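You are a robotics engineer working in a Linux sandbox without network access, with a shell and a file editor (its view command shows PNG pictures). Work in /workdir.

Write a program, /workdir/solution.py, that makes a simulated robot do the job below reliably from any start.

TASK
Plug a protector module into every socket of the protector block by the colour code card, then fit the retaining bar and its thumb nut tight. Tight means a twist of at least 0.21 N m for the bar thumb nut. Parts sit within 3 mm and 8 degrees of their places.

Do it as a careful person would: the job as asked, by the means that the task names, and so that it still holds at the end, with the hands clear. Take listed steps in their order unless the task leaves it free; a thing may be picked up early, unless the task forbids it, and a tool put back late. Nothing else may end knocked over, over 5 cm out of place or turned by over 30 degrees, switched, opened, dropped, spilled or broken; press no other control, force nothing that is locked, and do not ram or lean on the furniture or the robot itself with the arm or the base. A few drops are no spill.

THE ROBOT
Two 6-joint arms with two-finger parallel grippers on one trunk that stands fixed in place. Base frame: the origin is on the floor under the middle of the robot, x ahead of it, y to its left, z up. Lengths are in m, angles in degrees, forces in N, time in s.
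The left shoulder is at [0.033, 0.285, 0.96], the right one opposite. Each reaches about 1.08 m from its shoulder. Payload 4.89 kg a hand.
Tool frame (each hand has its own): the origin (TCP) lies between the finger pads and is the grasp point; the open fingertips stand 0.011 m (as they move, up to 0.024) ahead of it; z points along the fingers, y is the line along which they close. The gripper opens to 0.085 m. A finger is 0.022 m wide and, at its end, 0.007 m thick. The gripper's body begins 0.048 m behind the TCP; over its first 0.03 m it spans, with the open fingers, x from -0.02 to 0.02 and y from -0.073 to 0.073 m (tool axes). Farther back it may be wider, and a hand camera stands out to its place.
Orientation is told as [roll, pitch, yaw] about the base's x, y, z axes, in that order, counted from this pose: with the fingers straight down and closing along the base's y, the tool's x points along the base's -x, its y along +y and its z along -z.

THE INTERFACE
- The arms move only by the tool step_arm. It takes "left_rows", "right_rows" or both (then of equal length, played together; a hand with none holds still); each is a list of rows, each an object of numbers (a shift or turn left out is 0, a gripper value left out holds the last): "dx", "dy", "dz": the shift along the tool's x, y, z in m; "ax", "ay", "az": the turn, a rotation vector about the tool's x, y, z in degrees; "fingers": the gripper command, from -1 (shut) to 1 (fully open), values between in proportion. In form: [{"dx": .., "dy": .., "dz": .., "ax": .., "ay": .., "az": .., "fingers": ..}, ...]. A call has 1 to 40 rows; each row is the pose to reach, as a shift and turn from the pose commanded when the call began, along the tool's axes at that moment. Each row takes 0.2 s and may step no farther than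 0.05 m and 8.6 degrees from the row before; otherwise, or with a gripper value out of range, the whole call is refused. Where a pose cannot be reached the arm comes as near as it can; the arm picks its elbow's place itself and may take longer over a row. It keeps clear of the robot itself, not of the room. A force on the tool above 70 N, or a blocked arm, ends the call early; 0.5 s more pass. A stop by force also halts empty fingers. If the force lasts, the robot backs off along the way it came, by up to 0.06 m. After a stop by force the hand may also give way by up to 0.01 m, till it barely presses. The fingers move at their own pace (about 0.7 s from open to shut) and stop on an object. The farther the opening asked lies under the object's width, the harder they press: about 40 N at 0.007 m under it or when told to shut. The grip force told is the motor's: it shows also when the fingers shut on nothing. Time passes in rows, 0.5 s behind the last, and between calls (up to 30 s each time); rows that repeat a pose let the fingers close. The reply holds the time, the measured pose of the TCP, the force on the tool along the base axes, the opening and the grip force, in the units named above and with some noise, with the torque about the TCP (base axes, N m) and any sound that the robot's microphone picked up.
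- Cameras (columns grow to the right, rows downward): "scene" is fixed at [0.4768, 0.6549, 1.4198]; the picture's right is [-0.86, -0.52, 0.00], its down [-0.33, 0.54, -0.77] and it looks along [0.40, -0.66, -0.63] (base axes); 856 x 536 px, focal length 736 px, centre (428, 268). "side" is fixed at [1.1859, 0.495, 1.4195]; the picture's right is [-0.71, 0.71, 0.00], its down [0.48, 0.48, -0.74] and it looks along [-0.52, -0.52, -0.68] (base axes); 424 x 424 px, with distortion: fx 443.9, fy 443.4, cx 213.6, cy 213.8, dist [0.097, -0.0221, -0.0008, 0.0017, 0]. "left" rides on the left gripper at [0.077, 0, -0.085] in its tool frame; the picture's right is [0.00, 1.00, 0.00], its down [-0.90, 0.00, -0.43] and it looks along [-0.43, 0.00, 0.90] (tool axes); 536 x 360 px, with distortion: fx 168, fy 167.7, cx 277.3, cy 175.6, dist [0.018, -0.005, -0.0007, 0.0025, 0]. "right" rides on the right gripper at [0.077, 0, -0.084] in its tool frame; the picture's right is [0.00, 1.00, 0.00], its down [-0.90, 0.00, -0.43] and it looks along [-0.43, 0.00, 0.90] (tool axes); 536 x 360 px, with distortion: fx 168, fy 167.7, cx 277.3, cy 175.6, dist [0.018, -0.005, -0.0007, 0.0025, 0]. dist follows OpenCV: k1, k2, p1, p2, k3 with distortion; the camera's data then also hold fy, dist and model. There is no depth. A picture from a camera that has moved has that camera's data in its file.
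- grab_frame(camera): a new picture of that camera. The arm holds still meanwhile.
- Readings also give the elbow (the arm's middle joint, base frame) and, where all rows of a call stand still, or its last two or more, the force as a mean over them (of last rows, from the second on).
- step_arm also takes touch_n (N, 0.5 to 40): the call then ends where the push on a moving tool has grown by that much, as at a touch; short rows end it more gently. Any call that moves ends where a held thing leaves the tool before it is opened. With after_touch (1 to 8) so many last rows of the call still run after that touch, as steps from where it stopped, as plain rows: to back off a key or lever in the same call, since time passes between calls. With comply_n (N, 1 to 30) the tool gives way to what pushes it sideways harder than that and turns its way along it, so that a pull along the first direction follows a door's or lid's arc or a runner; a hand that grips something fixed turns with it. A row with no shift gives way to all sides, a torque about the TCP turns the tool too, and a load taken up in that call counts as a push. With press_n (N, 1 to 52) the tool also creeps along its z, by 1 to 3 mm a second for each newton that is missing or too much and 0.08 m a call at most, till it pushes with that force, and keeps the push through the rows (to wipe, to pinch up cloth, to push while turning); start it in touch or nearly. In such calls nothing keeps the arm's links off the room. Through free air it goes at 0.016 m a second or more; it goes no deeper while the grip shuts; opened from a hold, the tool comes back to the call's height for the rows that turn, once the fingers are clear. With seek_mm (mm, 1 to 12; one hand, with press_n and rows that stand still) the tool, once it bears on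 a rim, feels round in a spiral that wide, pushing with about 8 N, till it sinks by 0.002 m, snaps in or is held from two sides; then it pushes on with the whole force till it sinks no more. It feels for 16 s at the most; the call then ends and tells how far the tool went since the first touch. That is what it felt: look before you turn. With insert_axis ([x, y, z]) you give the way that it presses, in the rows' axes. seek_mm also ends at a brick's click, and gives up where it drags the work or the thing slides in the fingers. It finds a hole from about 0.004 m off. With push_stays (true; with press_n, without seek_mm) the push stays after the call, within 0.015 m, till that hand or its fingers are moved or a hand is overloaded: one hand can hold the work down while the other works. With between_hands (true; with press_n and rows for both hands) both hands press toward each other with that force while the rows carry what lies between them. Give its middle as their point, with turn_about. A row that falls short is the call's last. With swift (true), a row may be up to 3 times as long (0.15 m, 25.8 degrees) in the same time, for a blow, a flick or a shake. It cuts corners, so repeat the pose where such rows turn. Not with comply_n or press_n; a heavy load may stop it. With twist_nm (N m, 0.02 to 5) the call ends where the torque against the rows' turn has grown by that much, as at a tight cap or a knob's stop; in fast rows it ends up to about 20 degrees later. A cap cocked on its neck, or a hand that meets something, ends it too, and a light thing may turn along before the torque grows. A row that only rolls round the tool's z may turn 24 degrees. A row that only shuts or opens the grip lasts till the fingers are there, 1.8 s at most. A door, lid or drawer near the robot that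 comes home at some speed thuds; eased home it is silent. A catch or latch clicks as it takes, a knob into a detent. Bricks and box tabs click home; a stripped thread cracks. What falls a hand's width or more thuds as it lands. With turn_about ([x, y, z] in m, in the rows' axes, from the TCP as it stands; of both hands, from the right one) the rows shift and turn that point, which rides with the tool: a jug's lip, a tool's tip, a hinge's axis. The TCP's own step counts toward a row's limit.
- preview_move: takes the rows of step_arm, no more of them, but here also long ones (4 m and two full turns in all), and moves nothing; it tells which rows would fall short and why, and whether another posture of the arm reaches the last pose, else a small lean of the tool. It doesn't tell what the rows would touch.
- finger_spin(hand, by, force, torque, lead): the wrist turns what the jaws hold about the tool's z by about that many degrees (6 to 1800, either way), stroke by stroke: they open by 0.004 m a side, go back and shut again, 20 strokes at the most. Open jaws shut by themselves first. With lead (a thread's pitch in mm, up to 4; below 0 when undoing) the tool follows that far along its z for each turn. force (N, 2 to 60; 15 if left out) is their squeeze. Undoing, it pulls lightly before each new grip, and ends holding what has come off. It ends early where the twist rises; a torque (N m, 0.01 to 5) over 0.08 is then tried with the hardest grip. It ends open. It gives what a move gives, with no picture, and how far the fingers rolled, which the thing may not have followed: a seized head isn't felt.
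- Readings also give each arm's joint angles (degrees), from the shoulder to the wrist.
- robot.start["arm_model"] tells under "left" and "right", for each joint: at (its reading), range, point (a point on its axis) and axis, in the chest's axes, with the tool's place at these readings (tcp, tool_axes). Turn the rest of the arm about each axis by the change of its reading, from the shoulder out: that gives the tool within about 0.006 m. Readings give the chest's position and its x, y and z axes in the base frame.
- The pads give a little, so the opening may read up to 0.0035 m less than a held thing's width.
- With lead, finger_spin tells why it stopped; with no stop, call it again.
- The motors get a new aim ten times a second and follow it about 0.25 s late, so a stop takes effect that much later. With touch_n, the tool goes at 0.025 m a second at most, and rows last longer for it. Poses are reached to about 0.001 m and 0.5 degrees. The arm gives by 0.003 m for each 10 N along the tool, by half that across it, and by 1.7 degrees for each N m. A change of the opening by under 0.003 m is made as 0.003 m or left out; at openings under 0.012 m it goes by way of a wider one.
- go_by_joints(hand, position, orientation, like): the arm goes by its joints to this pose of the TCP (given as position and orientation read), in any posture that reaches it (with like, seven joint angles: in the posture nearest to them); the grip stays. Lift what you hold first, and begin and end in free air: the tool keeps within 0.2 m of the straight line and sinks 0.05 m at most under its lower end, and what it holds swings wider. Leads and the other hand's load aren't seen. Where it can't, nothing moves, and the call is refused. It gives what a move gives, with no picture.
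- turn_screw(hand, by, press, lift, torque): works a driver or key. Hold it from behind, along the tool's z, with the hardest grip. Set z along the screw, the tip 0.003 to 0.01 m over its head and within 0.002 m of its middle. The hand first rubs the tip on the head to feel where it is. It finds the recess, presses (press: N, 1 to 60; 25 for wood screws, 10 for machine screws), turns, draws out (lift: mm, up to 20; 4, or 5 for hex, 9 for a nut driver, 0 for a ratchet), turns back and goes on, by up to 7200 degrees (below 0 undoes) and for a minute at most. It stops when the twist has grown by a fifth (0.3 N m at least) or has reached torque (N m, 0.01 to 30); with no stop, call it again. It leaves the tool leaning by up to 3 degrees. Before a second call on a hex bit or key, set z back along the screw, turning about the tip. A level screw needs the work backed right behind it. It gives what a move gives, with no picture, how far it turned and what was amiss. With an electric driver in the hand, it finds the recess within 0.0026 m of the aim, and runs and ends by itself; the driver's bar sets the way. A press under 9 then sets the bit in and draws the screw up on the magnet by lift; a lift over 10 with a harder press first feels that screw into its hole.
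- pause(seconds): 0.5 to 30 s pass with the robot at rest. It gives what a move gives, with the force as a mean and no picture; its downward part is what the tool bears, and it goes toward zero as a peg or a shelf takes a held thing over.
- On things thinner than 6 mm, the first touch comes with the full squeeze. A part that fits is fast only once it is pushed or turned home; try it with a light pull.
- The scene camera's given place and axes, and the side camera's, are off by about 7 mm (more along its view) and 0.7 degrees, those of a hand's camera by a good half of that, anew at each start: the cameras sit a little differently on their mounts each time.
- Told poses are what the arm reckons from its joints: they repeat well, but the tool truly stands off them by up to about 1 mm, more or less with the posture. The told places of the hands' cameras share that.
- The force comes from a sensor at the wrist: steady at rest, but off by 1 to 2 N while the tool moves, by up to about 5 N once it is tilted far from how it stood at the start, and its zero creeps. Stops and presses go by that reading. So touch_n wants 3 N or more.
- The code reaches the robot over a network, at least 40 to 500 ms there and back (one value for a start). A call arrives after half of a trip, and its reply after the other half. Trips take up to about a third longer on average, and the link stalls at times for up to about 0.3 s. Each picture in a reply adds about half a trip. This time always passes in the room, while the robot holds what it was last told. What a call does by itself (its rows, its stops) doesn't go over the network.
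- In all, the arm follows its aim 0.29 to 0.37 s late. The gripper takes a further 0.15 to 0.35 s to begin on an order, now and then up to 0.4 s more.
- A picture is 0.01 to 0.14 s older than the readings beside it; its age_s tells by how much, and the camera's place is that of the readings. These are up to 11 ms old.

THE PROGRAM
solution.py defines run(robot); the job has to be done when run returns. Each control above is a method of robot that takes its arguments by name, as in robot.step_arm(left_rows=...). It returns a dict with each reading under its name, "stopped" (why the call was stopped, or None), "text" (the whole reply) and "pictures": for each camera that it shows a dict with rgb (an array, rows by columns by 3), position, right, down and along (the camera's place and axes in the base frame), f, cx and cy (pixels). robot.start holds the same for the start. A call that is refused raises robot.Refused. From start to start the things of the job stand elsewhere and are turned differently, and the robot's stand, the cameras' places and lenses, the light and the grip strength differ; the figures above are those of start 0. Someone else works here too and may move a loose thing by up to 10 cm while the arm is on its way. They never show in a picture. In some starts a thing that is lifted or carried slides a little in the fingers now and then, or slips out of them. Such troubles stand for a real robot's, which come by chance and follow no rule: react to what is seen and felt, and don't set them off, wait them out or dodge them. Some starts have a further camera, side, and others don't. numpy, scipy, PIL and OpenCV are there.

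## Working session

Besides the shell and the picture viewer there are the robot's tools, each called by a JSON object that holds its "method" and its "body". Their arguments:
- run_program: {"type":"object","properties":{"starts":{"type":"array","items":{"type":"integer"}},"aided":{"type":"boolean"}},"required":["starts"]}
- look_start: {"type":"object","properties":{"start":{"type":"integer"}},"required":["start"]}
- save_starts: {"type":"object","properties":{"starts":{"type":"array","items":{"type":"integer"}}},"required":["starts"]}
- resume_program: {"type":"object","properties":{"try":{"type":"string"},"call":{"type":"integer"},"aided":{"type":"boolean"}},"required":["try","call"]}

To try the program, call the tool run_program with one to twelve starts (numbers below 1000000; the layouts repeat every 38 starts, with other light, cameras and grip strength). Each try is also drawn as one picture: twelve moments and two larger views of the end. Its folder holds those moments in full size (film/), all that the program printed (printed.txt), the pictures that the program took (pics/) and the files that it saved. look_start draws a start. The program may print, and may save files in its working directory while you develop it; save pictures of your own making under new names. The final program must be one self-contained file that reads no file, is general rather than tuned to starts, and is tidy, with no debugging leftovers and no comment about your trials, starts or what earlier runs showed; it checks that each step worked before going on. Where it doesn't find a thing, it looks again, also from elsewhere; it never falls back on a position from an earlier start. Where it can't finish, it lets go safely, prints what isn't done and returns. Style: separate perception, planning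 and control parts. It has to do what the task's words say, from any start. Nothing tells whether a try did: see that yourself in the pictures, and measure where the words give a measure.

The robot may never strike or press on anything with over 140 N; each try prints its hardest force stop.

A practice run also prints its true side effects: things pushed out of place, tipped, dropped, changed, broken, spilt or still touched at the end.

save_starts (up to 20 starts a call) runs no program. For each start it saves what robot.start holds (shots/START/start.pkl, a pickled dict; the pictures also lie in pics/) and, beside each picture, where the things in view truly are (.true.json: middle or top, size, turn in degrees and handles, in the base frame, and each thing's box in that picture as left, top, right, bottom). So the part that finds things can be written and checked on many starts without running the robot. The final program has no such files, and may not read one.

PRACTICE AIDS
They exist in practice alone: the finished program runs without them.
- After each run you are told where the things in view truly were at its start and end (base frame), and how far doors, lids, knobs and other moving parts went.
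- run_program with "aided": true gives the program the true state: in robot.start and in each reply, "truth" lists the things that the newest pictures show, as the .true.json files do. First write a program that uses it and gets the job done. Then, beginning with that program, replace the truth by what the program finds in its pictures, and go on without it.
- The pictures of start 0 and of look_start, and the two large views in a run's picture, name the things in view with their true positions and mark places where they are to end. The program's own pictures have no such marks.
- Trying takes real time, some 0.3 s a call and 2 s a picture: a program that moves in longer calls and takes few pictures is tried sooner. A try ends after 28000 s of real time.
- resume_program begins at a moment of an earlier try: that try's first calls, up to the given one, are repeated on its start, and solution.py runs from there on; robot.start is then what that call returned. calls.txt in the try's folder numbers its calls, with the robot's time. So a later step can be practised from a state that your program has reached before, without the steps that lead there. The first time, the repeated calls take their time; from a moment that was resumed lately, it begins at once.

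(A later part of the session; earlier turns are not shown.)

```bash
cd /workdir && cat src/23_calibration.py src/24_volume.py src/25_things.py
```

```text
# ---- The hand cameras' mounts, as measured on the fingers and the block ----

def finger_outline(tool, picture):
    """The edges of the hand's own fingers that its camera sees best."""
    inner, tip = picture.opening / 2 / MM, fingertip(picture.opening) / MM
    edges = np.concatenate([
        edge((8.8, inner + 1, tip), (8.8, inner + 7, tip), (1, 0, 1), "black", 1),
        edge((6, inner, tip), (-6, inner, tip), (0, -1, 0), "black", 4),
        edge((-11, inner, tip - 34), (-11, inner, tip - 8), (0, -1, 0), "black"),
        edge((11, inner + 1.5, tip - 37.5), (11, inner + 6.5, tip - 37.5), (0, 0, 1), "black", 1),
        edge((8, inner + 13.2, tip - 28), (8, inner + 13.2, tip - 11), (0, 1, 0), "black")])
    return placed(edges, tool, tool @ np.diag([1, -1, 1, 1]))


def mount_from_fingers(pictures, told):
    """Shifts a hand's camera mount, from the told one, till the fingers show where they are."""
    hand, mounts = pictures[0].hand, pictures[0].mounts
    mounts[hand] = told
    riding = [copy.copy(picture) for picture in pictures]
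    for picture in riding:
        picture.tool = np.eye(4)
    freedom = [(told, np.r_[reach * MM, 0, 0, 0]) for reach in np.diag([10, 10, 4])]
    fingers = max(fit(riding, finger_outline, shift(*told[:3, 2] * depth * MM), freedom,
                      margin=None) for depth in range(-21, 22, 7))
    if fingers.score > 0.4:
        mounts[hand] = inv(fingers.pose) @ told


def calibrate(pictures, told, block):
    """Fits one hand's camera mount and the block's pose to the fingers and sockets it shows.

    The mount is updated in place. Gives the block's pose and the pictures that bear it out.
    """
    hand, mounts = pictures[0].hand, pictures[0].mounts
    guesses = [find_flat([p], block_pattern, block, 0.3, range(-4, 5), 1.25 * MM)[0][1]
               for p in pictures]
    marks = [socket_marks(p, guess, 2.5 * MM) for p, guess in zip(pictures, guesses)]
    views = [(p, *map(np.array, zip(*m))) for p, m in zip(pictures, marks) if len(m) >= 3]
    probes = [Probe(p, finger_outline(p.tool, p), 0, margin=None) for p in pictures]
    fingers = [(probe, *probe.peaks(0)) for probe in probes]
    spread = np.array([0.005, 0.005, 0.01, 0.008, 0.008, 0.008, 0.05, 0.05, 0.003, 5])

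    def socket_misses(values):
        mounts[hand] = told @ motion(values[:6])
        pose = block @ level(*values[6:])
        return [p.project(apply(pose, points)) - pixels for p, points, pixels in views]

    def misses(values):
        return np.concatenate(
            [miss.ravel() / 0.6 for miss in socket_misses(values)] + [values / spread]
            + [(probe.shifts(probe.points) - peak) * trust / 0.3 for probe, peak, trust in fingers])

    start = np.r_[motion_of(inv(told) @ mounts[hand]), np.zeros(4)]
    values = least_squares(misses, start, x_scale=spread, loss="soft_l1").x
    sound = [view[0] for view, miss in zip(views, socket_misses(values))
             if np.median(norm(miss, axis=1)) < 1.2]
    return block @ level(*values[6:]), sound


# ---- Finding a small thing in any attitude, from the space that its colour fills ----

SECTORS = {"red": (0, 22), "brass": (44, 16), "green": (125, 40), "blue": (220, 30)}  # of hue


def tint(picture, colour):
    """How much each pixel looks like that colour, or like a small dark hole, from 0 to 1."""
    if colour == "hole":
        tone, ring = blur(picture.tone, 1), cv2.circle(np.zeros((15, 15), np.uint8), (7, 7), 7, 1)
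        return np.clip((cv2.erode(tone, ring) - tone - 0.05) / 0.15, 0, 1)
    hue, saturation, value = cv2.split(cv2.cvtColor(blur(picture.rgb, 0.6), cv2.COLOR_RGB2HSV))
    vivid = np.clip((saturation * value / (value + 12) - 0.22) / 0.15, 0, 1)
    if colour == "black":
        return (1 - vivid) * np.clip((0.65 - value / np.quantile(value, 0.8)) / 0.15, 0, 1)
    middle, half = SECTORS[colour]
    return vivid * (np.abs((hue - middle + 180) % 360 - 180) < half)


@functools.cache
def attitudes():
    """Turns that are spread evenly over all ways for a thing with two like sides to lie."""
    tips = np.degrees(np.arccos(np.linspace(1, -1, 160)))
    return np.array([turn("z", 137.5 * k) @ turn("y", tip) @ turn("z", spin)
                     for k, tip in enumerate(tips) for spin in range(0, 180, 20)])


class Volume:
    """A grid over a square of the bench; high where an unknown thing of some colour may be."""

    HEIGHT = 0.09

    def __init__(self, pictures, colour, around, span, step, known, alike):
        counts = np.ceil(np.array([span, span, self.HEIGHT]) / step).astype(int)
        self.origin, self.step = apply(around, (-span / 2, -span / 2, 0)), step
        points = self.origin + step * np.moveaxis(np.indices(counts), 0, -1).reshape(-1, 3)
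        votes = [self.votes(picture, colour, points, known, alike) for picture in pictures]
        taken = known.grown(-MM).contains(points)
        self.grid = np.where(taken, -1.5, np.mean(votes, 0)).reshape(counts)

    @staticmethod
    def votes(picture, colour, points, known, alike):
        """Speaks for points that show the colour, less so in front of known things alike."""
        rays = picture.rays(np.moveaxis(np.indices(picture.size)[:, ::2, ::2], 0, -1))
        hidden = (known + picture.own()).hit(picture.eye, rays)
        worth = np.where(np.isinf(alike.grown(MM).hit(picture.eye, rays)), 1.0, 0.4)
        pixels = np.rint(picture.project(points)).astype(int)
        inside = ((pixels >= 0) & (pixels < picture.size)).all(1)
        column, row = (pixels * inside[:, None]).T
        seen = inside & (apply(inv(picture.pose), points)[:, 2] < hidden[column // 2, row // 2])
        shown = tint(picture, colour)[row, column]
        return np.where(seen, shown * worth[column // 2, row // 2] - 1.5 * (1 - shown), 0.0)

    def spots(self, size=6):
        """The middles of the filled lumps that stand apart, when blurred by that many mm."""
        near, wide = (gaussian_filter(np.maximum(self.grid, 0), scale * size * MM / self.step)
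                      for scale in (1, 3.3))
        peaks = near == maximum_filter(near, round(24 * MM / self.step))
        return self.origin + self.step * np.argwhere(peaks & (near > np.maximum(0.2, 2 * wide)))

    def poses(self, solid, spot, count):
        """The distinct poses in which a solid best fills the lump about a spot, and no more."""
        inner, outer = (creases(solid.grown(margin * MM))[:, 0] for margin in (-1.5, 2))
        inner, outer, middle = inner[::len(inner) // 50], outer[::len(outer) // 50], inner.mean(0)
        rim = round(0.04 / self.step)
        grid = np.pad(self.grid, rim, constant_values=-1.5)
        spill = np.maximum(grid, -0.5)

        def index(vectors):
            return np.rint(vectors / self.step).astype(int) @ grid.strides // grid.itemsize

        places = spot + np.array(list(itertools.product(range(-4, 5), repeat=3))) * self.step
        starts, found = index(places - self.origin + rim * self.step)[:, None], []
        for attitude in attitudes() @ shift(*-middle):
            scores = (grid.flat[starts + index(apply(attitude, inner))].mean(1)
                      - spill.flat[starts + index(apply(attitude, outer))].mean(1))
            found.append(Fit(scores.max(), shift(*places[scores.argmax()]) @ attitude))
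        distinct = []
        for pose in (candidate.pose for candidate in sorted(found, reverse=True)[:300]):
            if len(distinct) < count and all(
                    cdist(apply(pose, inner), apply(other, inner)).min(1).max() > 7 * MM
                    for other in distinct):
                distinct.append(pose)
        return distinct


# ---- The things of the job ----

class Thing:
    """Something on the bench. It may sit on a support, and then moves with that."""

    name, solid = "thing", Boxes()
    colour, coloured = None, Boxes()  # the colour by which it stands out, and the part that has it
    symmetries = np.array([np.eye(4), turn("z", 180)])
    sure = 0.6  # the score of a fit from which on the thing counts as seen

    def __init__(self, pose):
        self.pose, self.support = pose, None
        self.fast = False  # whether it has snapped into its seat
        self.tumbled = False  # whether it was lost, and so may lie in any attitude

    @property
    def place(self):
        return self.pose[:3, 3]

    def shape(self):
        return self.solid.at(self.pose)

    def offset(self, pose):
        """How far the thing is from a pose, at its worst corner and by its nearest like pose."""
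        corners = self.solid.at(pose).corners()
        return min(norm(self.solid.at(like).corners() - corners, axis=2).max()
                   for like in self.pose @ self.symmetries)

    def edges(self, pose, eye):
        """The edges that the thing shows at a pose to an eye."""
        return silhouette(self.solid, pose, eye, "any")

    def sightings(self, world, pictures, around):
        """Pairs of a fit and a support for this thing, about a pose on the bench."""
        return []

    def shoves(self, length):
        """Ways to push the thing that far: the point pushed, the direction and the pose after."""
        middle = self.shape().corners().mean((0, 1))
        for bearing in range(0, 360, 30):
            way = turn("z", bearing)[:3, 0]
            yield middle, way, raised(self.pose, length, way)

    def astray(self):
        """Whether the thing is farther from where it was found than it may be left."""
        return False


class Block(Thing):
    name, solid = "protector block", BLOCK
    marks = np.concatenate([
        rectangle(*np.divide(BLOCK_FACE, MM), "any", 4),
        placed(rectangle(3.2, 7, "black"),
               *(socket @ shift(x * MM) for socket in SOCKETS for x in (-4.5, 4.5)))])

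    def edges(self, pose, eye):
        return placed(self.marks, pose)

    def sightings(self, world, pictures, around):
        top = raised(around, BLOCK_HEIGHT) @ turn("z", yaw_of(self.pose))
        found = find_flat(pictures, block_pattern, top, 0.55, range(-60, 61, 3), 2 * MM, 6)
        yield world.best_fit(self, pictures, [pose for _, pose in found]), None

    def read(self, pictures):
        """The service printed at each socket; None unless all are clear."""
        words = [read_service(pictures, self.pose @ shift(*np.array(label_places(socket)[1]) * MM),
                              29.6, BLOCK_POSTS.at(self.pose)) for socket in SOCKETS]
        return words if all(words) else None


class Card(Thing):
    name, solid, sure = "colour code card", CARD, 0.52
    marks = np.concatenate([
        rectangle(*np.divide(CARD_SIZE, MM), "any", 8),
        placed(rectangle(27, 22, "black", 4), *(shift(x * MM, y * MM) for x, y in SWATCHES))])

    def edges(self, pose, eye):
        return placed(self.marks, pose @ CARD_FACE)

    def sightings(self, world, pictures, around):
        """The card is taken to face the robot more or less."""
        facing = np.degrees(np.arctan2(around[1, 3], around[0, 3])) - 90
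        planes = [around @ turn("z", facing + yaw) @ shift(y=depth) @ CARD_FACE
                  for yaw in range(-48, 49, 8) for depth in np.arange(0.02, 0.26, 0.02)]
        for picture in pictures:
            _, face = max((find_flat([picture], card_pattern, plane, (0.8, 0.15), [0], 3 * MM)[0]
                           for plane in planes), key=lambda found: found[0])
            middle = picture.on_level(picture.project(face[:3, 3]), world.bench + CARD_FACE[2, 3])
            pose = level(*middle[:2], world.bench, yaw_of(face))
            yield world.fit(self, pictures, level_slack(pose, 12 * MM, 8), pose), None

    def read(self, pictures):
        """The colour printed beside each service; None unless all are clear."""
        face = self.pose @ CARD_FACE
        code = {read_service(pictures, face @ shift((x + 51.5) * MM, y * MM), 65):
                colour_at(pictures, apply(face, np.array([[x, y, 0]]) * MM)) for x, y in SWATCHES}
        return code if set(code) == set(SERVICES) and set(code.values()) == set(COLOURS) else None


class Holder(Thing):
    name, solid = "module holder", HOLDER
    marks = np.concatenate([
        rectangle(170, 124, "any", 8),
        placed(rectangle(22, 18, "any", 3), *(shift(*pocket[:2, 3]) for pocket in POCKETS))])

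    def edges(self, pose, eye):
        return placed(self.marks, pose)

    def sightings(self, world, pictures, around):
        top = raised(around, HOLDER_HEIGHT) @ turn("z", yaw_of(self.pose))
        found = find_flat(pictures, holder_pattern, top, 0.85, range(-88, 92, 4), 2 * MM, 8,
                          world.shapes(world.group(self)))
        yield world.best_fit(self, pictures, [pose for _, pose in found]), None


class Bar(Thing):
    name, solid, colour = "retaining bar", BAR, "hole"
    marks = np.concatenate([
        rectangle(250, 28, "any", 6), placed(circle(8, "black"), *POSTS),
        placed(edge((125, -13, 0), (125, 13, 0), (1, 0, 0), "any"), *Thing.symmetries)])

    def edges(self, pose, eye):
        return placed(self.marks, pose @ BAR_TOP)

    def sightings(self, world, pictures, around):
        if self.tumbled:
            yield self.fallen(world, pictures, around), None
        for height in (REST_HEIGHT, 0):
            found = find_flat(pictures, bar_pattern, raised(around, height) @ BAR_TOP, 0.6,
                              range(0, 180, 2), 2 * MM, 8, world.shapes(world.group(self)))
            yield world.best_fit(self, pictures, [pose @ inv(BAR_TOP) for _, pose in found]), None

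    def fallen(self, world, pictures, around):
        """The best fit for a bar that lies anyhow, from any two of its holes."""
        holes, poses = world.volume(self, pictures, around[:3, 3], 0.44, 2.5 * MM).spots(1.5), []
        for first, second in itertools.permutations(holes, 2):
            way = unit(second - first)
            poses += [shift(*first) @ frame(np.cross(UP, way), UP - way[2] * way) @ shift(ahead)
                      @ turn("x", roll) @ inv(BAR_TOP)
                      for ahead in (0, POST_PITCH) for roll in range(-75, 76, 25)
                      if abs(norm(second - first) - POST_PITCH - ahead) < 4 * MM]
        return max((world.free_fit(self, pictures, pose) for pose in poses),
                   default=Fit(0.0, self.pose))

    def shoves(self, length):
        """Pushed at one end, the bar swings about the far saddle of its rest."""
        for flip, side in itertools.product(self.symmetries, (1, -1)):
            saddle, lever = self.pose @ flip @ shift(-77 * MM), 185 * MM
            swing = saddle @ turn("z", side * np.degrees(length / lever)) @ inv(saddle)
            yield apply(saddle, lever * X), side * saddle[:3, 1], swing @ self.pose


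class Rest(Thing):
    name, solid = "bar's rest", REST

    def __init__(self, pose):
        super().__init__(pose)
        self.home = pose

    def edges(self, pose, eye):
        return np.zeros((0, 4, 3))

    def astray(self):
        return distance(self.pose, self.home) > 35 * MM or angle(self.pose, self.home) > 20


class Nut(Thing):
    name, solid, colour, coloured, sure = "thumb nut", NUT, "brass", NUT, 0.45
    symmetries = np.array([turn("z", yaw) for yaw in range(0, 360, 15)])

    def edges(self, pose, eye):
        return np.concatenate([silhouette(NUT, pose, eye, "brass"),
                               placed(circle(5, "black"), pose @ NUT_TOP)])

    def sightings(self, world, pictures, around):
        for ground, span, support in world.grounds(around):
            poses = [shift(*spot[:2], ground[2, 3])
                     for spot in dark_spots(pictures, raised(ground, 22 * MM), span, world.shapes())
                     if any(colour_at([p], spot + Boxes.SIGNS * 4 * MM) == "brass"
                            for p in pictures)]
            yield world.best_fit(self, pictures, poses, 10 * MM, 0), support


class Module(Thing):
    solid, coloured = MODULE, MODULE_CASE
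    core = np.array([(x, 0, z) for x in (-5, 0, 5) for z in (11, 17, 24, 31)]) * MM

    def __init__(self, pose, colour):
        super().__init__(pose)
        self.colour, self.name = colour, f"{colour} module"

    def edges(self, pose, eye):
        return np.concatenate([silhouette(MODULE_CASE, pose, eye, self.colour),
                               silhouette(MODULE_PINS, pose, eye, "brass", MODULE)])

    def sightings(self, world, pictures, around):
        holder, others = world.one(Holder), union(module.shape() for module in world.all(Module))
        for pose in holder.pose @ POCKETS if holder else ():
            if (MODULE.at(pose).gap(others) > 0
                    and colour_at(pictures, apply(pose, self.core), others) == self.colour):
                yield world.fit(self, pictures, level_slack(pose, MM, 0), pose), holder
        known = world.shapes()
        for ground, span, support in world.grounds(around):
            spots = dark_spots(pictures, raised(ground, 12 * MM), span, known)
            for spot in sorted(spots, key=lambda spot: norm(spot - self.place)):
                if colour_at(pictures, spot + Boxes.SIGNS * 2 * MM, known) == self.colour:
                    yield self.lying(world, pictures, spot, ground[2, 3]), support

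    def lying(self, world, pictures, spot, height):
        """The best fit for a module that lies about a spot, on ground of that height."""
        known = world.shapes()
        nearest = sorted((p for p in pictures if p.shows(spot[None], known)[0]),
                         key=lambda p: norm(p.eye - spot))

        def best(fits):
            return max((found for found in fits if MODULE.at(found.pose).gap(known) > -3.5 * MM),
                       default=Fit(0.0, self.pose))

        rough = best(world.fit(self, nearest[:3], slack(13 * MM, 16, shift(*spot)),
                               level(*spot[:2], height, yaw) @ ON_FACE)
                     for yaw in range(0, 360, 30))
        if rough.score < 0.25:
            return rough
        foot = rough.pose @ inv(ON_FACE)
        return best(world.fit(self, nearest[:5], slack(8 * MM, 12, foot), foot @ flip @ lie)
                    for flip in self.symmetries for lie in (ON_FACE, ON_EDGE))


class World:
    """What is known of the bench: its height, the things on it, and the thing in a hand."""

    def __init__(self):
        self.bench = BENCH_HEIGHT
        self.things = []
        self.missing = []  # things to be looked for, each about its last pose
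        self.absent = []  # things that were looked for in vain
        self.hold = None  # the step by which a hand holds a thing
        self.seen = np.zeros((0, 3))  # points of the bench where things of the job have been

    def all(self, kind):
        return [thing for thing in self.things if isinstance(thing, kind)]

    def one(self, kind):
        return next(iter(self.all(kind)), None)

    def group(self, thing):
        """A thing and all that rides on it."""
        return [thing] + [other for other in self.things if other.support is thing]

    def move(self, thing, pose):
        change = pose @ inv(thing.pose)
        for member in self.group(thing):
            member.pose = change @ member.pose

    def put(self, thing, pose, support=None):
        self.forget(thing)
        self.move(thing, pose)
        thing.support = support
        self.things.append(thing)
        self.seen = np.r_[self.seen, thing.shape().corners().reshape(-1, 3)]

    def forget(self, thing):
        self.things = [other for other in self.things if other is not thing]
        self.missing = [other for other in self.missing if other is not thing]

    def lose(self, thing):
        self.forget(thing)
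        self.missing.append(thing)
        thing.tumbled = True

    def lift(self, hold):
        self.hold, hold.thing.fast = hold, False
        self.forget(hold.thing)
        for member in self.group(hold.thing):
            member.support = None

    def inset(self, point):
        """How far a point lies inside the part of the bench where things have been."""
        outline = cv2.convexHull(self.seen[:, :2].astype(np.float32))
        return cv2.pointPolygonTest(outline, tuple(map(float, point[:2])), True)

    def shapes(self, ignore=()):
        return union(thing.shape() for thing in self.things if thing not in ignore)

    def obstacles(self, floor, ignore=()):
        """The known things, a floor that high on the bench, and the clutter beyond the work."""
        solid = box(6000, 6000, (-100, floor / MM))
        if len(self.seen):
            right, (far, left, _) = self.seen[:, 1].min() / MM - 130, self.seen.max(0) / MM + 100
            tall = (0, TALL_CLUTTER / MM)
            solid += (box((far, 3000), 6000, tall) + box(6000, (left, 3000), tall)
                      + box(6000, (-3000, right), tall))
        return self.shapes(ignore) + solid.at(shift(z=self.bench))

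    def grounds(self, around):
        """The level squares where a small thing may lie: middle, span and whose top it is."""
        return [(around, 0.5, None)] + [(thing.pose, 0.24, thing)
                                        for thing in self.all((Holder, Block))]

    def fit(self, thing, pictures, freedom, pose=None, **options):
        """Fits a thing, together with what rides on it, from its own or another pose."""
        group = self.group(thing)
        seats = [(member, inv(thing.pose) @ member.pose) for member in group]
        body = union(member.solid.at(seat) for member, seat in seats).grown(-0.4 * MM)

        def outline(at, picture):
            rows = np.concatenate([member.edges(at @ seat, picture.eye) for member, seat in seats])
            return rows[body.at(at).hit(picture.eye, rows[:, 0] - picture.eye) > 0.995]

        return fit(pictures, outline, thing.pose if pose is None else pose, freedom,
                   self.shapes(group), **options)

    def best_fit(self, thing, pictures, poses, reach=4 * MM, degrees=3):
        return max((self.fit(thing, pictures, level_slack(pose, reach, degrees), pose)
                    for pose in poses), default=Fit(0.0, thing.pose))

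    def free_fit(self, thing, pictures, pose):
        """Fits a thing with freedom in all directions; sinking into others counts against it."""
        corners = thing.solid.corners()
        reaches = [3 * MM] * 3 + [0.2] + [min(0.2, 0.012 / np.ptp(corners[..., 0]))] * 2
        for order in ((0, 1, 2, 3, 4, 5), (2, 4, 5, 0, 1, 3)):
            middle = pose @ shift(*corners.mean((0, 1)))
            found = self.fit(thing, pictures, [(middle, np.diag(reaches)[k]) for k in order], pose)
            pose = found.pose
        others = self.obstacles(0, [thing.support, *self.group(thing)])
        found.score += 50 * min(0, thing.solid.at(pose).gap(others) + MM)
        return found

    def volume(self, thing, pictures, point, span, step):
        """Where the pictures show the colour of a missing thing, about a point."""
        alike = union(other.shape() for other in self.things if other.colour == thing.colour)
        return Volume(pictures, thing.colour, shift(*point[:2], self.bench), span, step,
                      self.shapes(), alike)

    def make_out(self, thing, pictures, spot, count=12):
        """The best fit for a missing thing about a spot, in any attitude."""
        volume = self.volume(thing, pictures, spot, 0.12, 2 * MM)
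        spot = min(volume.spots(), key=lambda other: norm(other - spot), default=spot)
        return max(self.free_fit(thing, pictures, pose)
                   for pose in volume.poses(thing.coloured, spot, count))

    def under(self, pose):
        """The thing that would support something at a pose; None for the bench."""
        return next((base for base in self.all((Block, Holder))
                     if base.shape().hit(pose[:3, 3], -UP) < np.inf), None)

    def recognise(self, pictures, point):
        """Puts in place each missing thing that the pictures show about a point."""
        unseen = set()
        for thing in list(self.missing):
            if thing.name not in unseen:
                sightings = thing.sightings(self, pictures, shift(*point[:2], self.bench))
                if not any(self.accept(thing, *sighting) for sighting in sightings):
                    unseen.add(thing.name)

    def accept(self, thing, found, support):
        """Puts a missing thing at a fitted pose if that is convincing; tells whether it is."""
        whole = len(thing.edges(found.pose, found.pose[:3, 3] + (0.05, 0.05, 0.2)))
        others = self.shapes([support, *self.group(thing)])
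        convincing = (found.score > thing.sure and found.count > 0.6 * whole
                      and thing.solid.at(found.pose).gap(others) > -6 * MM)
        if convincing:
            self.put(thing, found.pose, support)
        return convincing
```

```bash
cd /workdir && cat src/40_kinematics.py src/42_planner.py src/44_grasps.py src/46_shove.py
```

```text
# ======================================================================================
# Planning
# ======================================================================================

class Kinematics:
    """One arm in its elbow-up posture, from the robot's arm model."""

    RESERVE = np.array([4, 4, 10, 4, 4, 4])  # degrees kept from each joint's ends

    def __init__(self, model, chest):
        used = [0, 1, 3, 4, 5, 6]
        self.zero = np.array(model["at"])[used]
        self.limits = np.array(model["range"])[used]
        self.limits[4] = 15, 165
        points = (np.array(model["point"]) + chest)[used]
        axes = np.array(model["axis"])[used]
        self.mirror = np.array([1, np.sign(axes[0, 2]), 1])
        self.base = points[0]
        self.upper, self.fore = (norm(np.cross(points[k + 1] - points[k], axes[1])) for k in (1, 2))
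        self.aside = abs((points[4] - self.base) @ axes[1])
        self.ahead = abs((points[5] - points[4]) @ axes[4])
        self.length = abs((np.array(model["tcp"]) + chest - points[4]) @ axes[5])

    def joints(self, poses, slack=False):
        """The joint angles for tool poses; not a number where the arm cannot reach."""
        poses = np.asarray(poses)
        x, z = poses[..., :3, 0] * self.mirror, poses[..., :3, 2] * self.mirror
        wrist = (poses[..., :3, 3] - self.base) * self.mirror - self.length * z
        with np.errstate(invalid="ignore", divide="ignore"):
            pan = (np.arctan2(wrist[..., 1], wrist[..., 0])
                   - np.arcsin(self.aside / norm(wrist[..., :2], axis=-1)))
            outward = np.stack([np.cos(pan), np.sin(pan), 0 * pan], -1)
            across = np.stack([-np.sin(pan), np.cos(pan), 0 * pan], -1)
            link = np.cross(z, across)
            link /= norm(link, axis=-1, keepdims=True)
            end = wrist - self.ahead * link
            far, high = (end * outward).sum(-1), end[..., 2]
            elbow = np.arccos((far ** 2 + high ** 2 - self.upper ** 2 - self.fore ** 2)
                              / (2 * self.upper * self.fore))
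            lift = np.arctan2(far, high) - np.arctan2(self.fore * np.sin(elbow),
                                                      self.upper + self.fore * np.cos(elbow))
            pitch = lift + elbow + np.arctan2(link[..., 2], (link * outward).sum(-1))
            swing = np.arccos((z * across).sum(-1))
            roll = np.arctan2((x * np.cross(link, z)).sum(-1), -(x * link).sum(-1))
        angles = np.degrees(np.stack([pan, lift, elbow, pitch, swing, roll], -1))
        room = np.minimum(angles - self.limits[:, 0], self.limits[:, 1] - angles)
        fits = (room >= (0 if slack else self.RESERVE)).all(-1)
        return np.where(fits[..., None], angles, np.nan)

    def pose(self, joints):
        pan, lift, elbow, pitch, swing, roll = joints
        pose = (turn("z", pan) @ turn("y", lift) @ shift(z=self.upper) @ turn("y", elbow)
                @ shift(0, self.aside, self.fore) @ turn("y", -pitch) @ shift(self.ahead)
                @ turn("x", 90 - swing) @ DOWN @ turn("z", roll) @ shift(z=self.length))
        mirror = np.diag([*self.mirror, 1])
        return shift(*self.base) @ mirror @ pose @ mirror

    def strain(self, poses):
        """A cost that grows toward a straight elbow and a wound wrist; infinite out of reach."""
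        joints = self.joints(poses)
        cost = (np.maximum(32 - joints[..., 2], 0) ** 2 / 12
                + np.maximum(np.abs(joints[..., 5]) - 110, 0) / 6)
        return np.where(np.isnan(cost), np.inf, cost)


def leaning(toward, degrees):
    """A turn that tips the vertical toward a compass direction."""
    return turn("z", toward) @ turn("y", degrees) @ turn("z", -toward)


class Planner:
    """Finds reachable, collision-free views and paths in the world as it is known."""

    def __init__(self, start, world, mounts):
        chest = np.array(start["chest position"])
        self.arms = {hand: Kinematics(start["arm_model"][hand], chest) for hand in HANDS}
        self.world, self.mounts = world, mounts
        leans = [np.eye(4)] + [leaning(toward, degrees) for toward in range(0, 360, 30)
                               for degrees in (12, 24, 36, 46)]
        self.attitudes = np.array([lean @ turn("z", yaw) @ DOWN
                                   for lean in leans for yaw in range(-180, 180, 15)])

    def rest(self, hand):
        """A pose in front of the hand's own shoulder, out of the other arm's way."""
        arm = self.arms[hand]
        return shift(*arm.base + arm.mirror * (0.42, -0.03, 0.03)) @ DOWN

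    def view(self, hand, joints, solid, target, reach=0.2, side=UP, yaw=None):
        """The cost and tool pose of the best view of a point from about that far and side."""
        mount = self.mounts[hand]
        sights = np.array([(turn("y", -down) @ turn("x", aside))[:3, 2]
                           for down in (8, -4, 22) for aside in (0, -22, 22)])
        off_centre = np.degrees(np.arccos(np.clip(sights @ sights[0], -1, 1)))
        poses = np.repeat(self.attitudes[:, None], len(sights), 1)
        looks = np.einsum("aij,sj->asi", self.attitudes[:, :3, :3], sights)
        poses[..., :3, 3] = target - reach * looks - poses[..., :3, :3] @ mount[:3, 3]
        cost = (np.degrees(np.arccos(np.clip(-looks @ unit(side), -1, 1)))
                + 0.6 * off_centre + 0.3 * self.arms[hand].strain(poses)
                + 0.04 * np.nan_to_num(np.abs(self.arms[hand].joints(poses) - joints).max(-1)))
        if yaw is not None:
            facing = np.degrees(np.arctan2(-poses[..., 1, 0], -poses[..., 0, 0]))
            cost += 0.4 * np.abs((facing - yaw + 180) % 360 - 180)
        cost, poses = cost.ravel(), poses.reshape(-1, 4, 4)
        obstacles = self.world.obstacles(LOW_CLUTTER)
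        for k in np.argsort(cost)[:np.isfinite(cost).sum()]:
            pose = self.clear_of(poses[k], solid, TALL_CLUTTER)
            if np.isfinite(self.arms[hand].strain(pose)) and solid.at(pose).gap(obstacles) > 8 * MM:
                return cost[k], pose
        return np.inf, None

    def clear_of(self, pose, solid, floor, least=0.0):
        """The pose raised, by some height at least, till a solid passes over clutter."""
        return raised(pose, max(least, self.world.bench + floor + 0.01 - solid.at(pose).bottom()))

    def hover(self, tool, solid):
        """Where a hand waits straight over a pose."""
        return self.clear_of(tool, solid, LOW_CLUTTER, 0.05)

    def peek(self, hand, tool, solid):
        """A pose as high as the hover, from which the fingers do not hide their goal."""
        hover = self.hover(tool, solid)
        backed = tool @ shift(z=distance(tool, hover) / tool[2, 2])
        return backed if tool[2, 0] > 0.1 and np.isfinite(self.arms[hand].strain(backed)) else hover

    def path(self, hand, start, goal, solid, others):
        """The lowest clear way between two poses: up, across and down."""
        floor = TALL_CLUTTER if self.world.missing else LOW_CLUTTER
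        obstacles = self.world.obstacles(floor) + others
        start = self.over(hand, start, self.clear_of(start, solid, floor - 3 * MM)[2, 3])
        needed = min(8 * MM, *(solid.at(end).gap(obstacles) - 2 * MM for end in (start, goal)))
        top = max(start[2, 3], goal[2, 3])
        for height in (0, *top + np.array([0, 0.015, 0.03, 0.05, 0.075, 0.1, 0.14])):
            corners = [start, self.over(hand, start, height), self.over(hand, goal, height), goal]
            legs = [self.sweep(hand, *leg) for leg in itertools.pairwise(corners)]
            way = sum(legs, [start])
            if all(legs) and all(solid.at(pose).gap(obstacles, 0.01) >= needed for pose in way):
                return way
        raise Trouble(f"the {hand} hand has no clear way")

    def over(self, hand, pose, height):
        """The pose lifted to a height, drawn in toward the shoulder if the reach asks for it."""
        if height <= pose[2, 3]:
            return pose
        arm, pose = self.arms[hand], raised(pose, height - pose[2, 3])
        for _ in range(12):
            if np.isfinite(arm.strain(pose)):
                break
            pose = raised(pose, 8 * MM, unit((arm.base - pose[:3, 3]) * (1, 1, 0)))
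        return pose

    def sweep(self, hand, start, goal):
        """Close-set poses along the straight line in the joints; none if out of reach."""
        arm = self.arms[hand]
        if distance(start, goal) < 0.02 and angle(start, goal) < 3:
            return [goal]
        first, last = arm.joints([start, goal], slack=True)
        if np.isnan(first + last).any():
            return []
        count = int(max(distance(start, goal) / 0.01, np.abs(last - first).max() / 4)) + 1
        return [arm.pose(first + (last - first) * k / count) for k in range(1, count)] + [goal]


# ---- Ways to hold the things, and places to put them ----

@dataclass(eq=False)
class Grasp:
    style: str
    tool: np.ndarray  # the tool's pose in the thing's frame
    up: np.ndarray  # the thing's axis from which the fingers come
    width: float
    cost: float
    exact: bool  # whether the thing sits squarely on the pads
    squeeze: float = 12 * MM  # how far under the width the fingers are sent
    lands: bool = False  # whether the fingertips are set down on the thing before they shut


def pinches(style, point, closings, up, width, room, tilts, offsets=(0,), rolls=(0,), cost=0,
            exact=True, **options):
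    """Grasps about a point of a thing, with that much room for the tips beyond it (in mm).

    A tilt turns the hand about the closing line, camera upward, and a roll leans it along that
    line. An offset moves the hand across the closing line.
    """
    grasps = []
    for closing, tilt, offset, roll in itertools.product(closings, tilts, offsets, rolls):
        tool = (shift(*np.multiply(point, MM)) @ frame(closing, -up) @ shift(offset * MM)
                @ turn("x", roll) @ turn("y", tilt))
        along, across, ahead = np.abs(up @ tool[:3, :3])
        depth = (room - 11 * along - (width / 2 + 10) * across) / ahead
        grasps.append(Grasp(style, tool @ shift(z=depth * MM - fingertip(width * MM)), up,
                            width * MM, cost + tilt ** 2 / 40 + roll ** 2 / 3 + offset ** 2 / 10,
                            exact and not roll, **options))
    return grasps


LEANS = (0, -10, 10, -20, 20)
LIGHTLY = dict(exact=False, squeeze=4.5 * MM)
GRASPS = {
    Module: (
        pinches("handle", (0, 0, 30), [Y], UP, 7, 10, [0], lands=True)
        + pinches("handle", (0, 0, 30), [Y], UP, 7, 10, range(10, 51, 10), [5], lands=True)
        + pinches("handle", (0, 0, 30), [Y], UP, 7, 10, (-10, -20, -30), [-5], cost=8, lands=True)
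        + pinches("edges", (0, 0, 6), [X, -X], Y, 20, 6, LEANS, (0, -5, 5))
        + pinches("edges", (0, 0, 10), [X, -X], Y, 20, 6.5, LEANS, (0, -7, 7, -13, 13),
                  (0, -14, 14), exact=False)
        + pinches("faces", (0, 0, 6), [Y, -Y], X, 16, 8, LEANS, (0, -5, 5), (0, -14, 14))
        + pinches("tab", (0, 0, 34), [X, -X], Y, 18, 3, LEANS, cost=15, exact=False)
        + pinches("tab", (0, 0, 34), [Y, -Y], X, 7, 8, LEANS, cost=15, exact=False)
        + pinches("shoulder", (0, 6, 10), [UP, -UP], Y, 20, 2.5, LEANS, (0, -5, 5, -10, 10),
                  cost=20, lands=True, **LIGHTLY)
        + pinches("ends", (0, 0, 14.5), [UP, -UP], Y, 47, 6, LEANS + (30,), (0, -5, 5, -10, 10),
                  cost=20, **LIGHTLY)
        + pinches("ends", (0, 0, 14.5), [UP, -UP], X, 47, 8, LEANS + (30,), (0, -7, 7),
                  cost=20, **LIGHTLY)),
    Bar: (
        pinches("end", (111, 0, 3), [Y], UP, 28, 11, range(-24, 49, 12))
        + pinches("end", (111, 0, 3), [Y], UP, 28, 2, (0, 8), cost=20)
        + pinches("end", (111, 0, 3), [Y], UP, 28, 12, range(-15, 46, 15), rolls=(-8, -4, 4, 8),
                  cost=120)
        + pinches("middle", (0, 0, 3), [Y], UP, 28, 2.3, [0], range(-75, 76, 25), cost=30)),
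    Nut: (
        pinches("head", (0, 0, 19.5), [Y], UP, 27.5, 10, range(-30, 41, 10))
        + pinches("head", (0, 0, 19.5), [Y], UP, 27.5, 4, [0], cost=10)
        + pinches("hub", (0, 0, 1), [X, -X], Y, 14, 8, LEANS, (0, -4, 4))
        + pinches("rim", (0, 0, 22), [X, -X], Y, 27.5, 7, LEANS, (0, -5, 5), (0, -10, 10))
        + pinches("foot", (0, 0, 4), [Y], -UP, 14, 5, LEANS)),
}
HAND_OVERS = {"edges": "handle", "faces": "handle", "hub": "head", "foot": "rim"}
SPINNING_GRASP, = pinches("head", (0, 0, 19.5), [Y], UP, 27.5, 6, [0])


@dataclass(eq=False)
class Seat:
    support: type
    offset: np.ndarray  # the pose of what sits there, in the support's frame
    depth: float = 0.0  # how far a thing is guided on its way in; zero for open ground
    snaps: bool = False  # whether it takes a firm push
    cost: float = 0.0

    def pose(self, world):
        return world.one(self.support).pose @ self.offset

    def holds(self, thing, world):
        return thing.offset(self.pose(world)) < 2.5 * MM and thing.fast == self.snaps


SOCKET_SEATS = [Seat(Block, socket, 9 * MM, snaps=True) for socket in SOCKETS]
BAR_SEAT = Seat(Block, shift(z=21 * MM), 17 * MM)
NUT_SEAT = Seat(Block, shift(z=33 * MM), 3 * MM)  # at the start of the thread
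NUT_HOME = Seat(Block, shift(z=27 * MM))  # down on the bar
THREAD_PITCH = 1 * MM

# Where a thing can be put down to be taken again, by the other hand or with another grasp.
SHELF = [level(x * MM, y * MM, 0, yaw) for x in (-42, 0, 42) for y in (-21, 21) for yaw in (-90, 90)]
RELAYS = {
    Module: ([Seat(Holder, pocket, 6 * MM) for pocket in POCKETS]
             + [Seat(Holder, spot @ lie) for spot in SHELF for lie in (ON_FACE, ON_EDGE)]
             + [Seat(Holder, spot @ ON_PINS, cost=60) for spot in SHELF]),
    Bar: [Seat(Holder, shift(y=y * MM)) for y in (-40, 0, 40)],
    Nut: [Seat(Holder, spot @ lie) for spot in SHELF for lie in (np.eye(4), ON_RIM)],
}


@dataclass(frozen=True)
class Step:
    """A hand takes hold of a thing or, if a seat is given, puts it there."""
    thing: Thing
    hand: str
    grasp: Grasp
    seat: Seat = None

    @property
    def kind(self):
        return self.thing, self.hand, self.grasp.style, self.seat


@dataclass(order=True)
class Access:
    """How a step is done: with which of the thing's like poses, and how far the fingers open."""
    cost: float
    pose: np.ndarray = field(compare=False, default=None)
    opening: float = 0.0
    giver: np.ndarray = field(compare=False, default=None)  # the other tool, in a hand-over


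class Router:
    """Finds the steps that bring a thing to a seat: straight, from hand to hand or by a relay."""

    HAND_OVER, RELAY, FAILURE, CROWDING = 30, 45, 25, 150  # on the scale of the grasps' costs

    def __init__(self, planner):
        self.planner, self.world = planner, planner.world
        self.failures = Counter()

    def next_step(self, goals):
        route = self.route(goals)
        note("route", route)
        return route[0] if route else None

    def set_aside(self, thing):
        """The next step in putting a thing down on the holder."""
        return self.next_step({seat: [thing] for seat in RELAYS[type(thing)]})

    def make_room(self, things):
        """The first step in taking the nut from beside some things, if it lies there."""
        nut = self.world.one(Nut)
        if nut and nut not in things and nut.support is None:
            if nut.shape().gap(union(thing.shape() for thing in things), 0.06) < 0.06:
                return self.set_aside(nut)
        return None

    def awkwardness(self, step):
        return step.grasp.cost + self.effort(step)

    def route(self, goals):
        """The cheapest steps that fill one of the goals, a dict from seats to fitting things."""
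        queue, order, done = [], itertools.count(), set()

        def offer(cost, steps, checked=False):
            heapq.heappush(queue, (cost, next(order), steps, checked))

        if self.world.hold:
            offer(0, [self.world.hold], checked=True)
        else:
            for thing in dict.fromkeys(itertools.chain(*goals.values())):
                for hand, grasp in itertools.product(HANDS, GRASPS[type(thing)]):
                    offer(grasp.cost, [Step(thing, hand, grasp)])
        while queue:
            cost, _, steps, checked = heapq.heappop(queue)
            last = steps[-1]
            state = (last.thing.name, last.seat or (last.hand, last.grasp))
            if state in done or np.isinf(cost):
                continue
            if not checked:
                offer(cost + self.effort(*steps[:-3:-1]), steps, checked=True)
            elif last.seat in goals:
                return steps[1:] if self.world.hold else steps
            else:
                done.add(state)
                for extra, step in self.sequels(last, goals):
                    offer(cost + extra, steps + [step])
        return None

    def sequels(self, last, goals):
        """The steps that may follow one, each with the least that it costs."""
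        thing, grasp = last.thing, last.grasp
        if last.seat:
            for hand, other in itertools.product(HANDS, GRASPS[type(thing)]):
                yield other.cost, Step(thing, hand, other)
            return
        for seat in [seat for seat in goals if thing in goals[seat]] + RELAYS[type(thing)]:
            if self.world.one(seat.support) and (grasp.exact or not seat.depth):
                extra = self.crowding(seat, thing) if seat in goals else self.RELAY + seat.cost
                yield extra, Step(thing, last.hand, grasp, seat)
        for other in GRASPS[type(thing)]:
            if grasp.exact and other.style == HAND_OVERS.get(grasp.style):
                yield self.HAND_OVER + other.cost, Step(thing, OTHER[last.hand], other)

    def crowding(self, seat, thing):
        """Seats beside a loose module are filled last, so as not to hem that in."""
        return self.CROWDING * any(
            other is not thing and not other.fast
            and distance(other.pose, seat.pose(self.world)) < 0.075
            for other in self.world.all(Module))

    def effort(self, step, before=None):
        """What a step costs after another, over its least; infinite if it cannot be done."""
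        if step.seat:
            access = self.access(step, step.seat.pose(self.world))
        elif before is None:
            access = self.access(step, step.thing.pose)
        elif before.seat:
            access = self.access(step, before.seat.pose(self.world))
        else:
            access = self.meeting(before, step)
        failures = self.failures[step.kind]
        return access.cost + self.FAILURE * failures if failures < 4 else np.inf

    def access(self, step, pose, joints=None):
        """The best way for the fingers to come to, or leave, the step's thing at a pose."""
        thing, grasp, arm = step.thing, step.grasp, self.planner.arms[step.hand]
        poses, best = pose @ thing.symmetries, Access(np.inf)
        poses = poses[poses[:, 2, :3] @ grasp.up > 0.55]
        if not len(poses):
            return best
        tools = poses @ grasp.tool
        laden = finger_solid(grasp.width) + thing.solid.at(inv(grasp.tool))
        rise = distance(tools[0], self.planner.hover(tools[0], laden))
        costs = arm.strain([tools, raised(tools, rise)]).max(0) + 5 * norm(pose[:3, 3] - arm.base)
        if joints is not None:
            costs += 0.03 * np.nan_to_num(np.abs(arm.joints(tools) - joints).max(-1))
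        if np.isinf(costs).all():
            return best
        if step.seat:
            around = self.world.shapes([thing, self.world.one(step.seat.support)])
            if thing.solid.at(pose).gap(around) < (-MM if step.seat.depth else 2.5 * MM):
                return best
        neighbours, obstacles = self.world.shapes([thing]), self.world.obstacles(0, [thing])
        for k in np.argsort(costs):
            for play in (5 * MM, 3 * MM, 1.5 * MM):
                opening = grasp.width + 2 * play
                if (costs[k] + self.risk(play) < best.cost
                        and hand_solid(opening).at(tools[k]).gap(obstacles, 2 * MM) > 0.4 * MM):
                    room = finger_solid(opening).at(raised(tools[k], 3 * MM)).gap(neighbours, play)
                    best = min(best, Access(costs[k] + self.risk(room), poses[k], opening))
        return best

    @staticmethod
    def risk(room):
        return 80 * max(0, 1 - room / (4.5 * MM)) ** 2

    def meeting(self, giver, taker):
        """Where two hands meet, low over the work, to pass a thing from one grasp to another."""
        held = giver.grasp.tool
        middle = np.mean([thing.place for thing in self.world.all((Block, Holder))], 0)
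        choices = np.array(list(itertools.product((0, 0.04, 0.08), (0, -20, 20), (0, 20, 40))))
        side = turn("z", 180 * (giver.hand == "left")) @ DOWN
        spots = np.array([level(middle[0] - back, middle[1], self.world.bench + 0.12, yaw)
                          @ turn("y", -pitch) @ side for back, yaw, pitch in choices])
        opening, best = taker.grasp.width + 14 * MM, Access(np.inf)
        for flip in taker.thing.symmetries:
            taken = flip @ taker.grasp.tool
            solids = hand_solid(giver.grasp.width).at(held), hand_solid(opening).at(taken)
            room = Boxes.gap(*solids, 5 * MM)
            if room < MM:
                continue
            poses = spots @ inv(frame(held[:3, 2] - taken[:3, 2], held[:3, 2] + taken[:3, 2]))
            costs = (self.planner.arms[giver.hand].strain(poses @ held)
                     + self.planner.arms[taker.hand].strain(poses @ taken)
                     + np.abs(choices) @ (50, 0.1, 0.1) + self.risk(room) / 2)
            for k in np.argsort(costs):
                if costs[k] < best.cost and union(solids).at(poses[k]).gap(
                        self.world.obstacles(LOW_CLUTTER), 0.012) > 0.01:
                    best = Access(costs[k], poses[k] @ flip, opening, poses[k] @ held)
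        return best


@dataclass
class Shove:
    thing: Thing
    hand: str
    start: np.ndarray  # the tool's poses
    end: np.ndarray
    pose: np.ndarray  # where the thing is expected afterward


class Shover:
    """Plans a short push, with shut fingers, for a thing that is hemmed in or lies too far off."""

    COST, MOST_TRIES = 70, 5

    def __init__(self, router):
        self.router, self.planner, self.world = router, router.planner, router.world
        self.tries = Counter()

    def plan(self, things, step=None):
        """The push that best eases taking one of the things; None unless well worth it.

        The step is how one of them can be taken as they are.
        """
        best, things = None, [thing for thing in things if self.tries[thing] < self.MOST_TRIES]
        least = self.router.awkwardness(step) - self.COST if step else np.inf
        for thing, length in itertools.product(things, np.arange(20, 71, 10) * MM):
            for point, way, pose in list(thing.shoves(length)):
                cost = 400 * length
                if (cost < least and self.free(thing, pose)
                        and (stroke := self.stroke(thing, point, way, length))):
                    cost += self.ease(thing, pose, least - cost)
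                    if cost < least:
                        best, least = Shove(thing, *stroke, pose), cost
        return best

    @contextlib.contextmanager
    def supposing(self, thing, pose):
        actual = thing.pose
        self.world.move(thing, pose)
        yield
        self.world.move(thing, actual)

    def free(self, thing, pose):
        """Whether a thing can slide to a pose, and may be left there."""
        group = self.world.group(thing)
        for share, room in ((0.5, -MM), (1, 4 * MM)):
            with self.supposing(thing, between(thing.pose, pose, share)):
                if self.world.inset(thing.place) < 0.01 or any(
                        member.astray() or member.shape().gap(self.world.shapes(group)) < room
                        for member in group):
                    return False
        return True

    def ease(self, thing, pose, limit):
        """The cost of the best grasp on a thing at a pose; infinite unless under the limit."""
        least = np.inf
        with self.supposing(thing, pose):
            for hand, grasp in itertools.product(HANDS, GRASPS[type(thing)]):
                if grasp.cost < min(least, limit):
                    least = min(least, self.router.awkwardness(Step(thing, hand, grasp)))
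        return least if least < limit else np.inf

    def stroke(self, thing, point, way, length):
        """The hand, and its first and last pose, that best push a thing at a point; or None."""
        body, others = thing.shape(), self.world.obstacles(0, self.world.group(thing))
        shut, options = hand_solid(0), []
        for lean, yaw in itertools.product(range(-32, 33, 8), (0, 90, 180, 270)):
            tool = (shift(*point) @ frame(np.cross(UP, way), UP) @ turn("y", lean)
                    @ turn("z", yaw) @ DOWN @ shift(z=-fingertip(0)))
            tool = raised(tool, body.bottom() + 3 * MM - finger_solid(0).at(tool).bottom())
            while (gap := shut.at(tool).gap(body)) < 5 * MM:
                tool = raised(tool, gap - 6 * MM, way)
            poses = [raised(tool, share * (length + gap), way) for share in np.linspace(0, 1, 5)]
            if all(shut.at(pose).gap(others, 3 * MM) > MM for pose in poses):
                reached = [*poses, self.planner.hover(tool, shut)]
                options += [(self.planner.arms[hand].strain(reached).max() + abs(lean) / 2,
                             hand, poses[0], poses[-1]) for hand in HANDS]
        cost, *stroke = min(options, key=lambda option: option[0], default=[np.inf])
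        return stroke if np.isfinite(cost) else None
```

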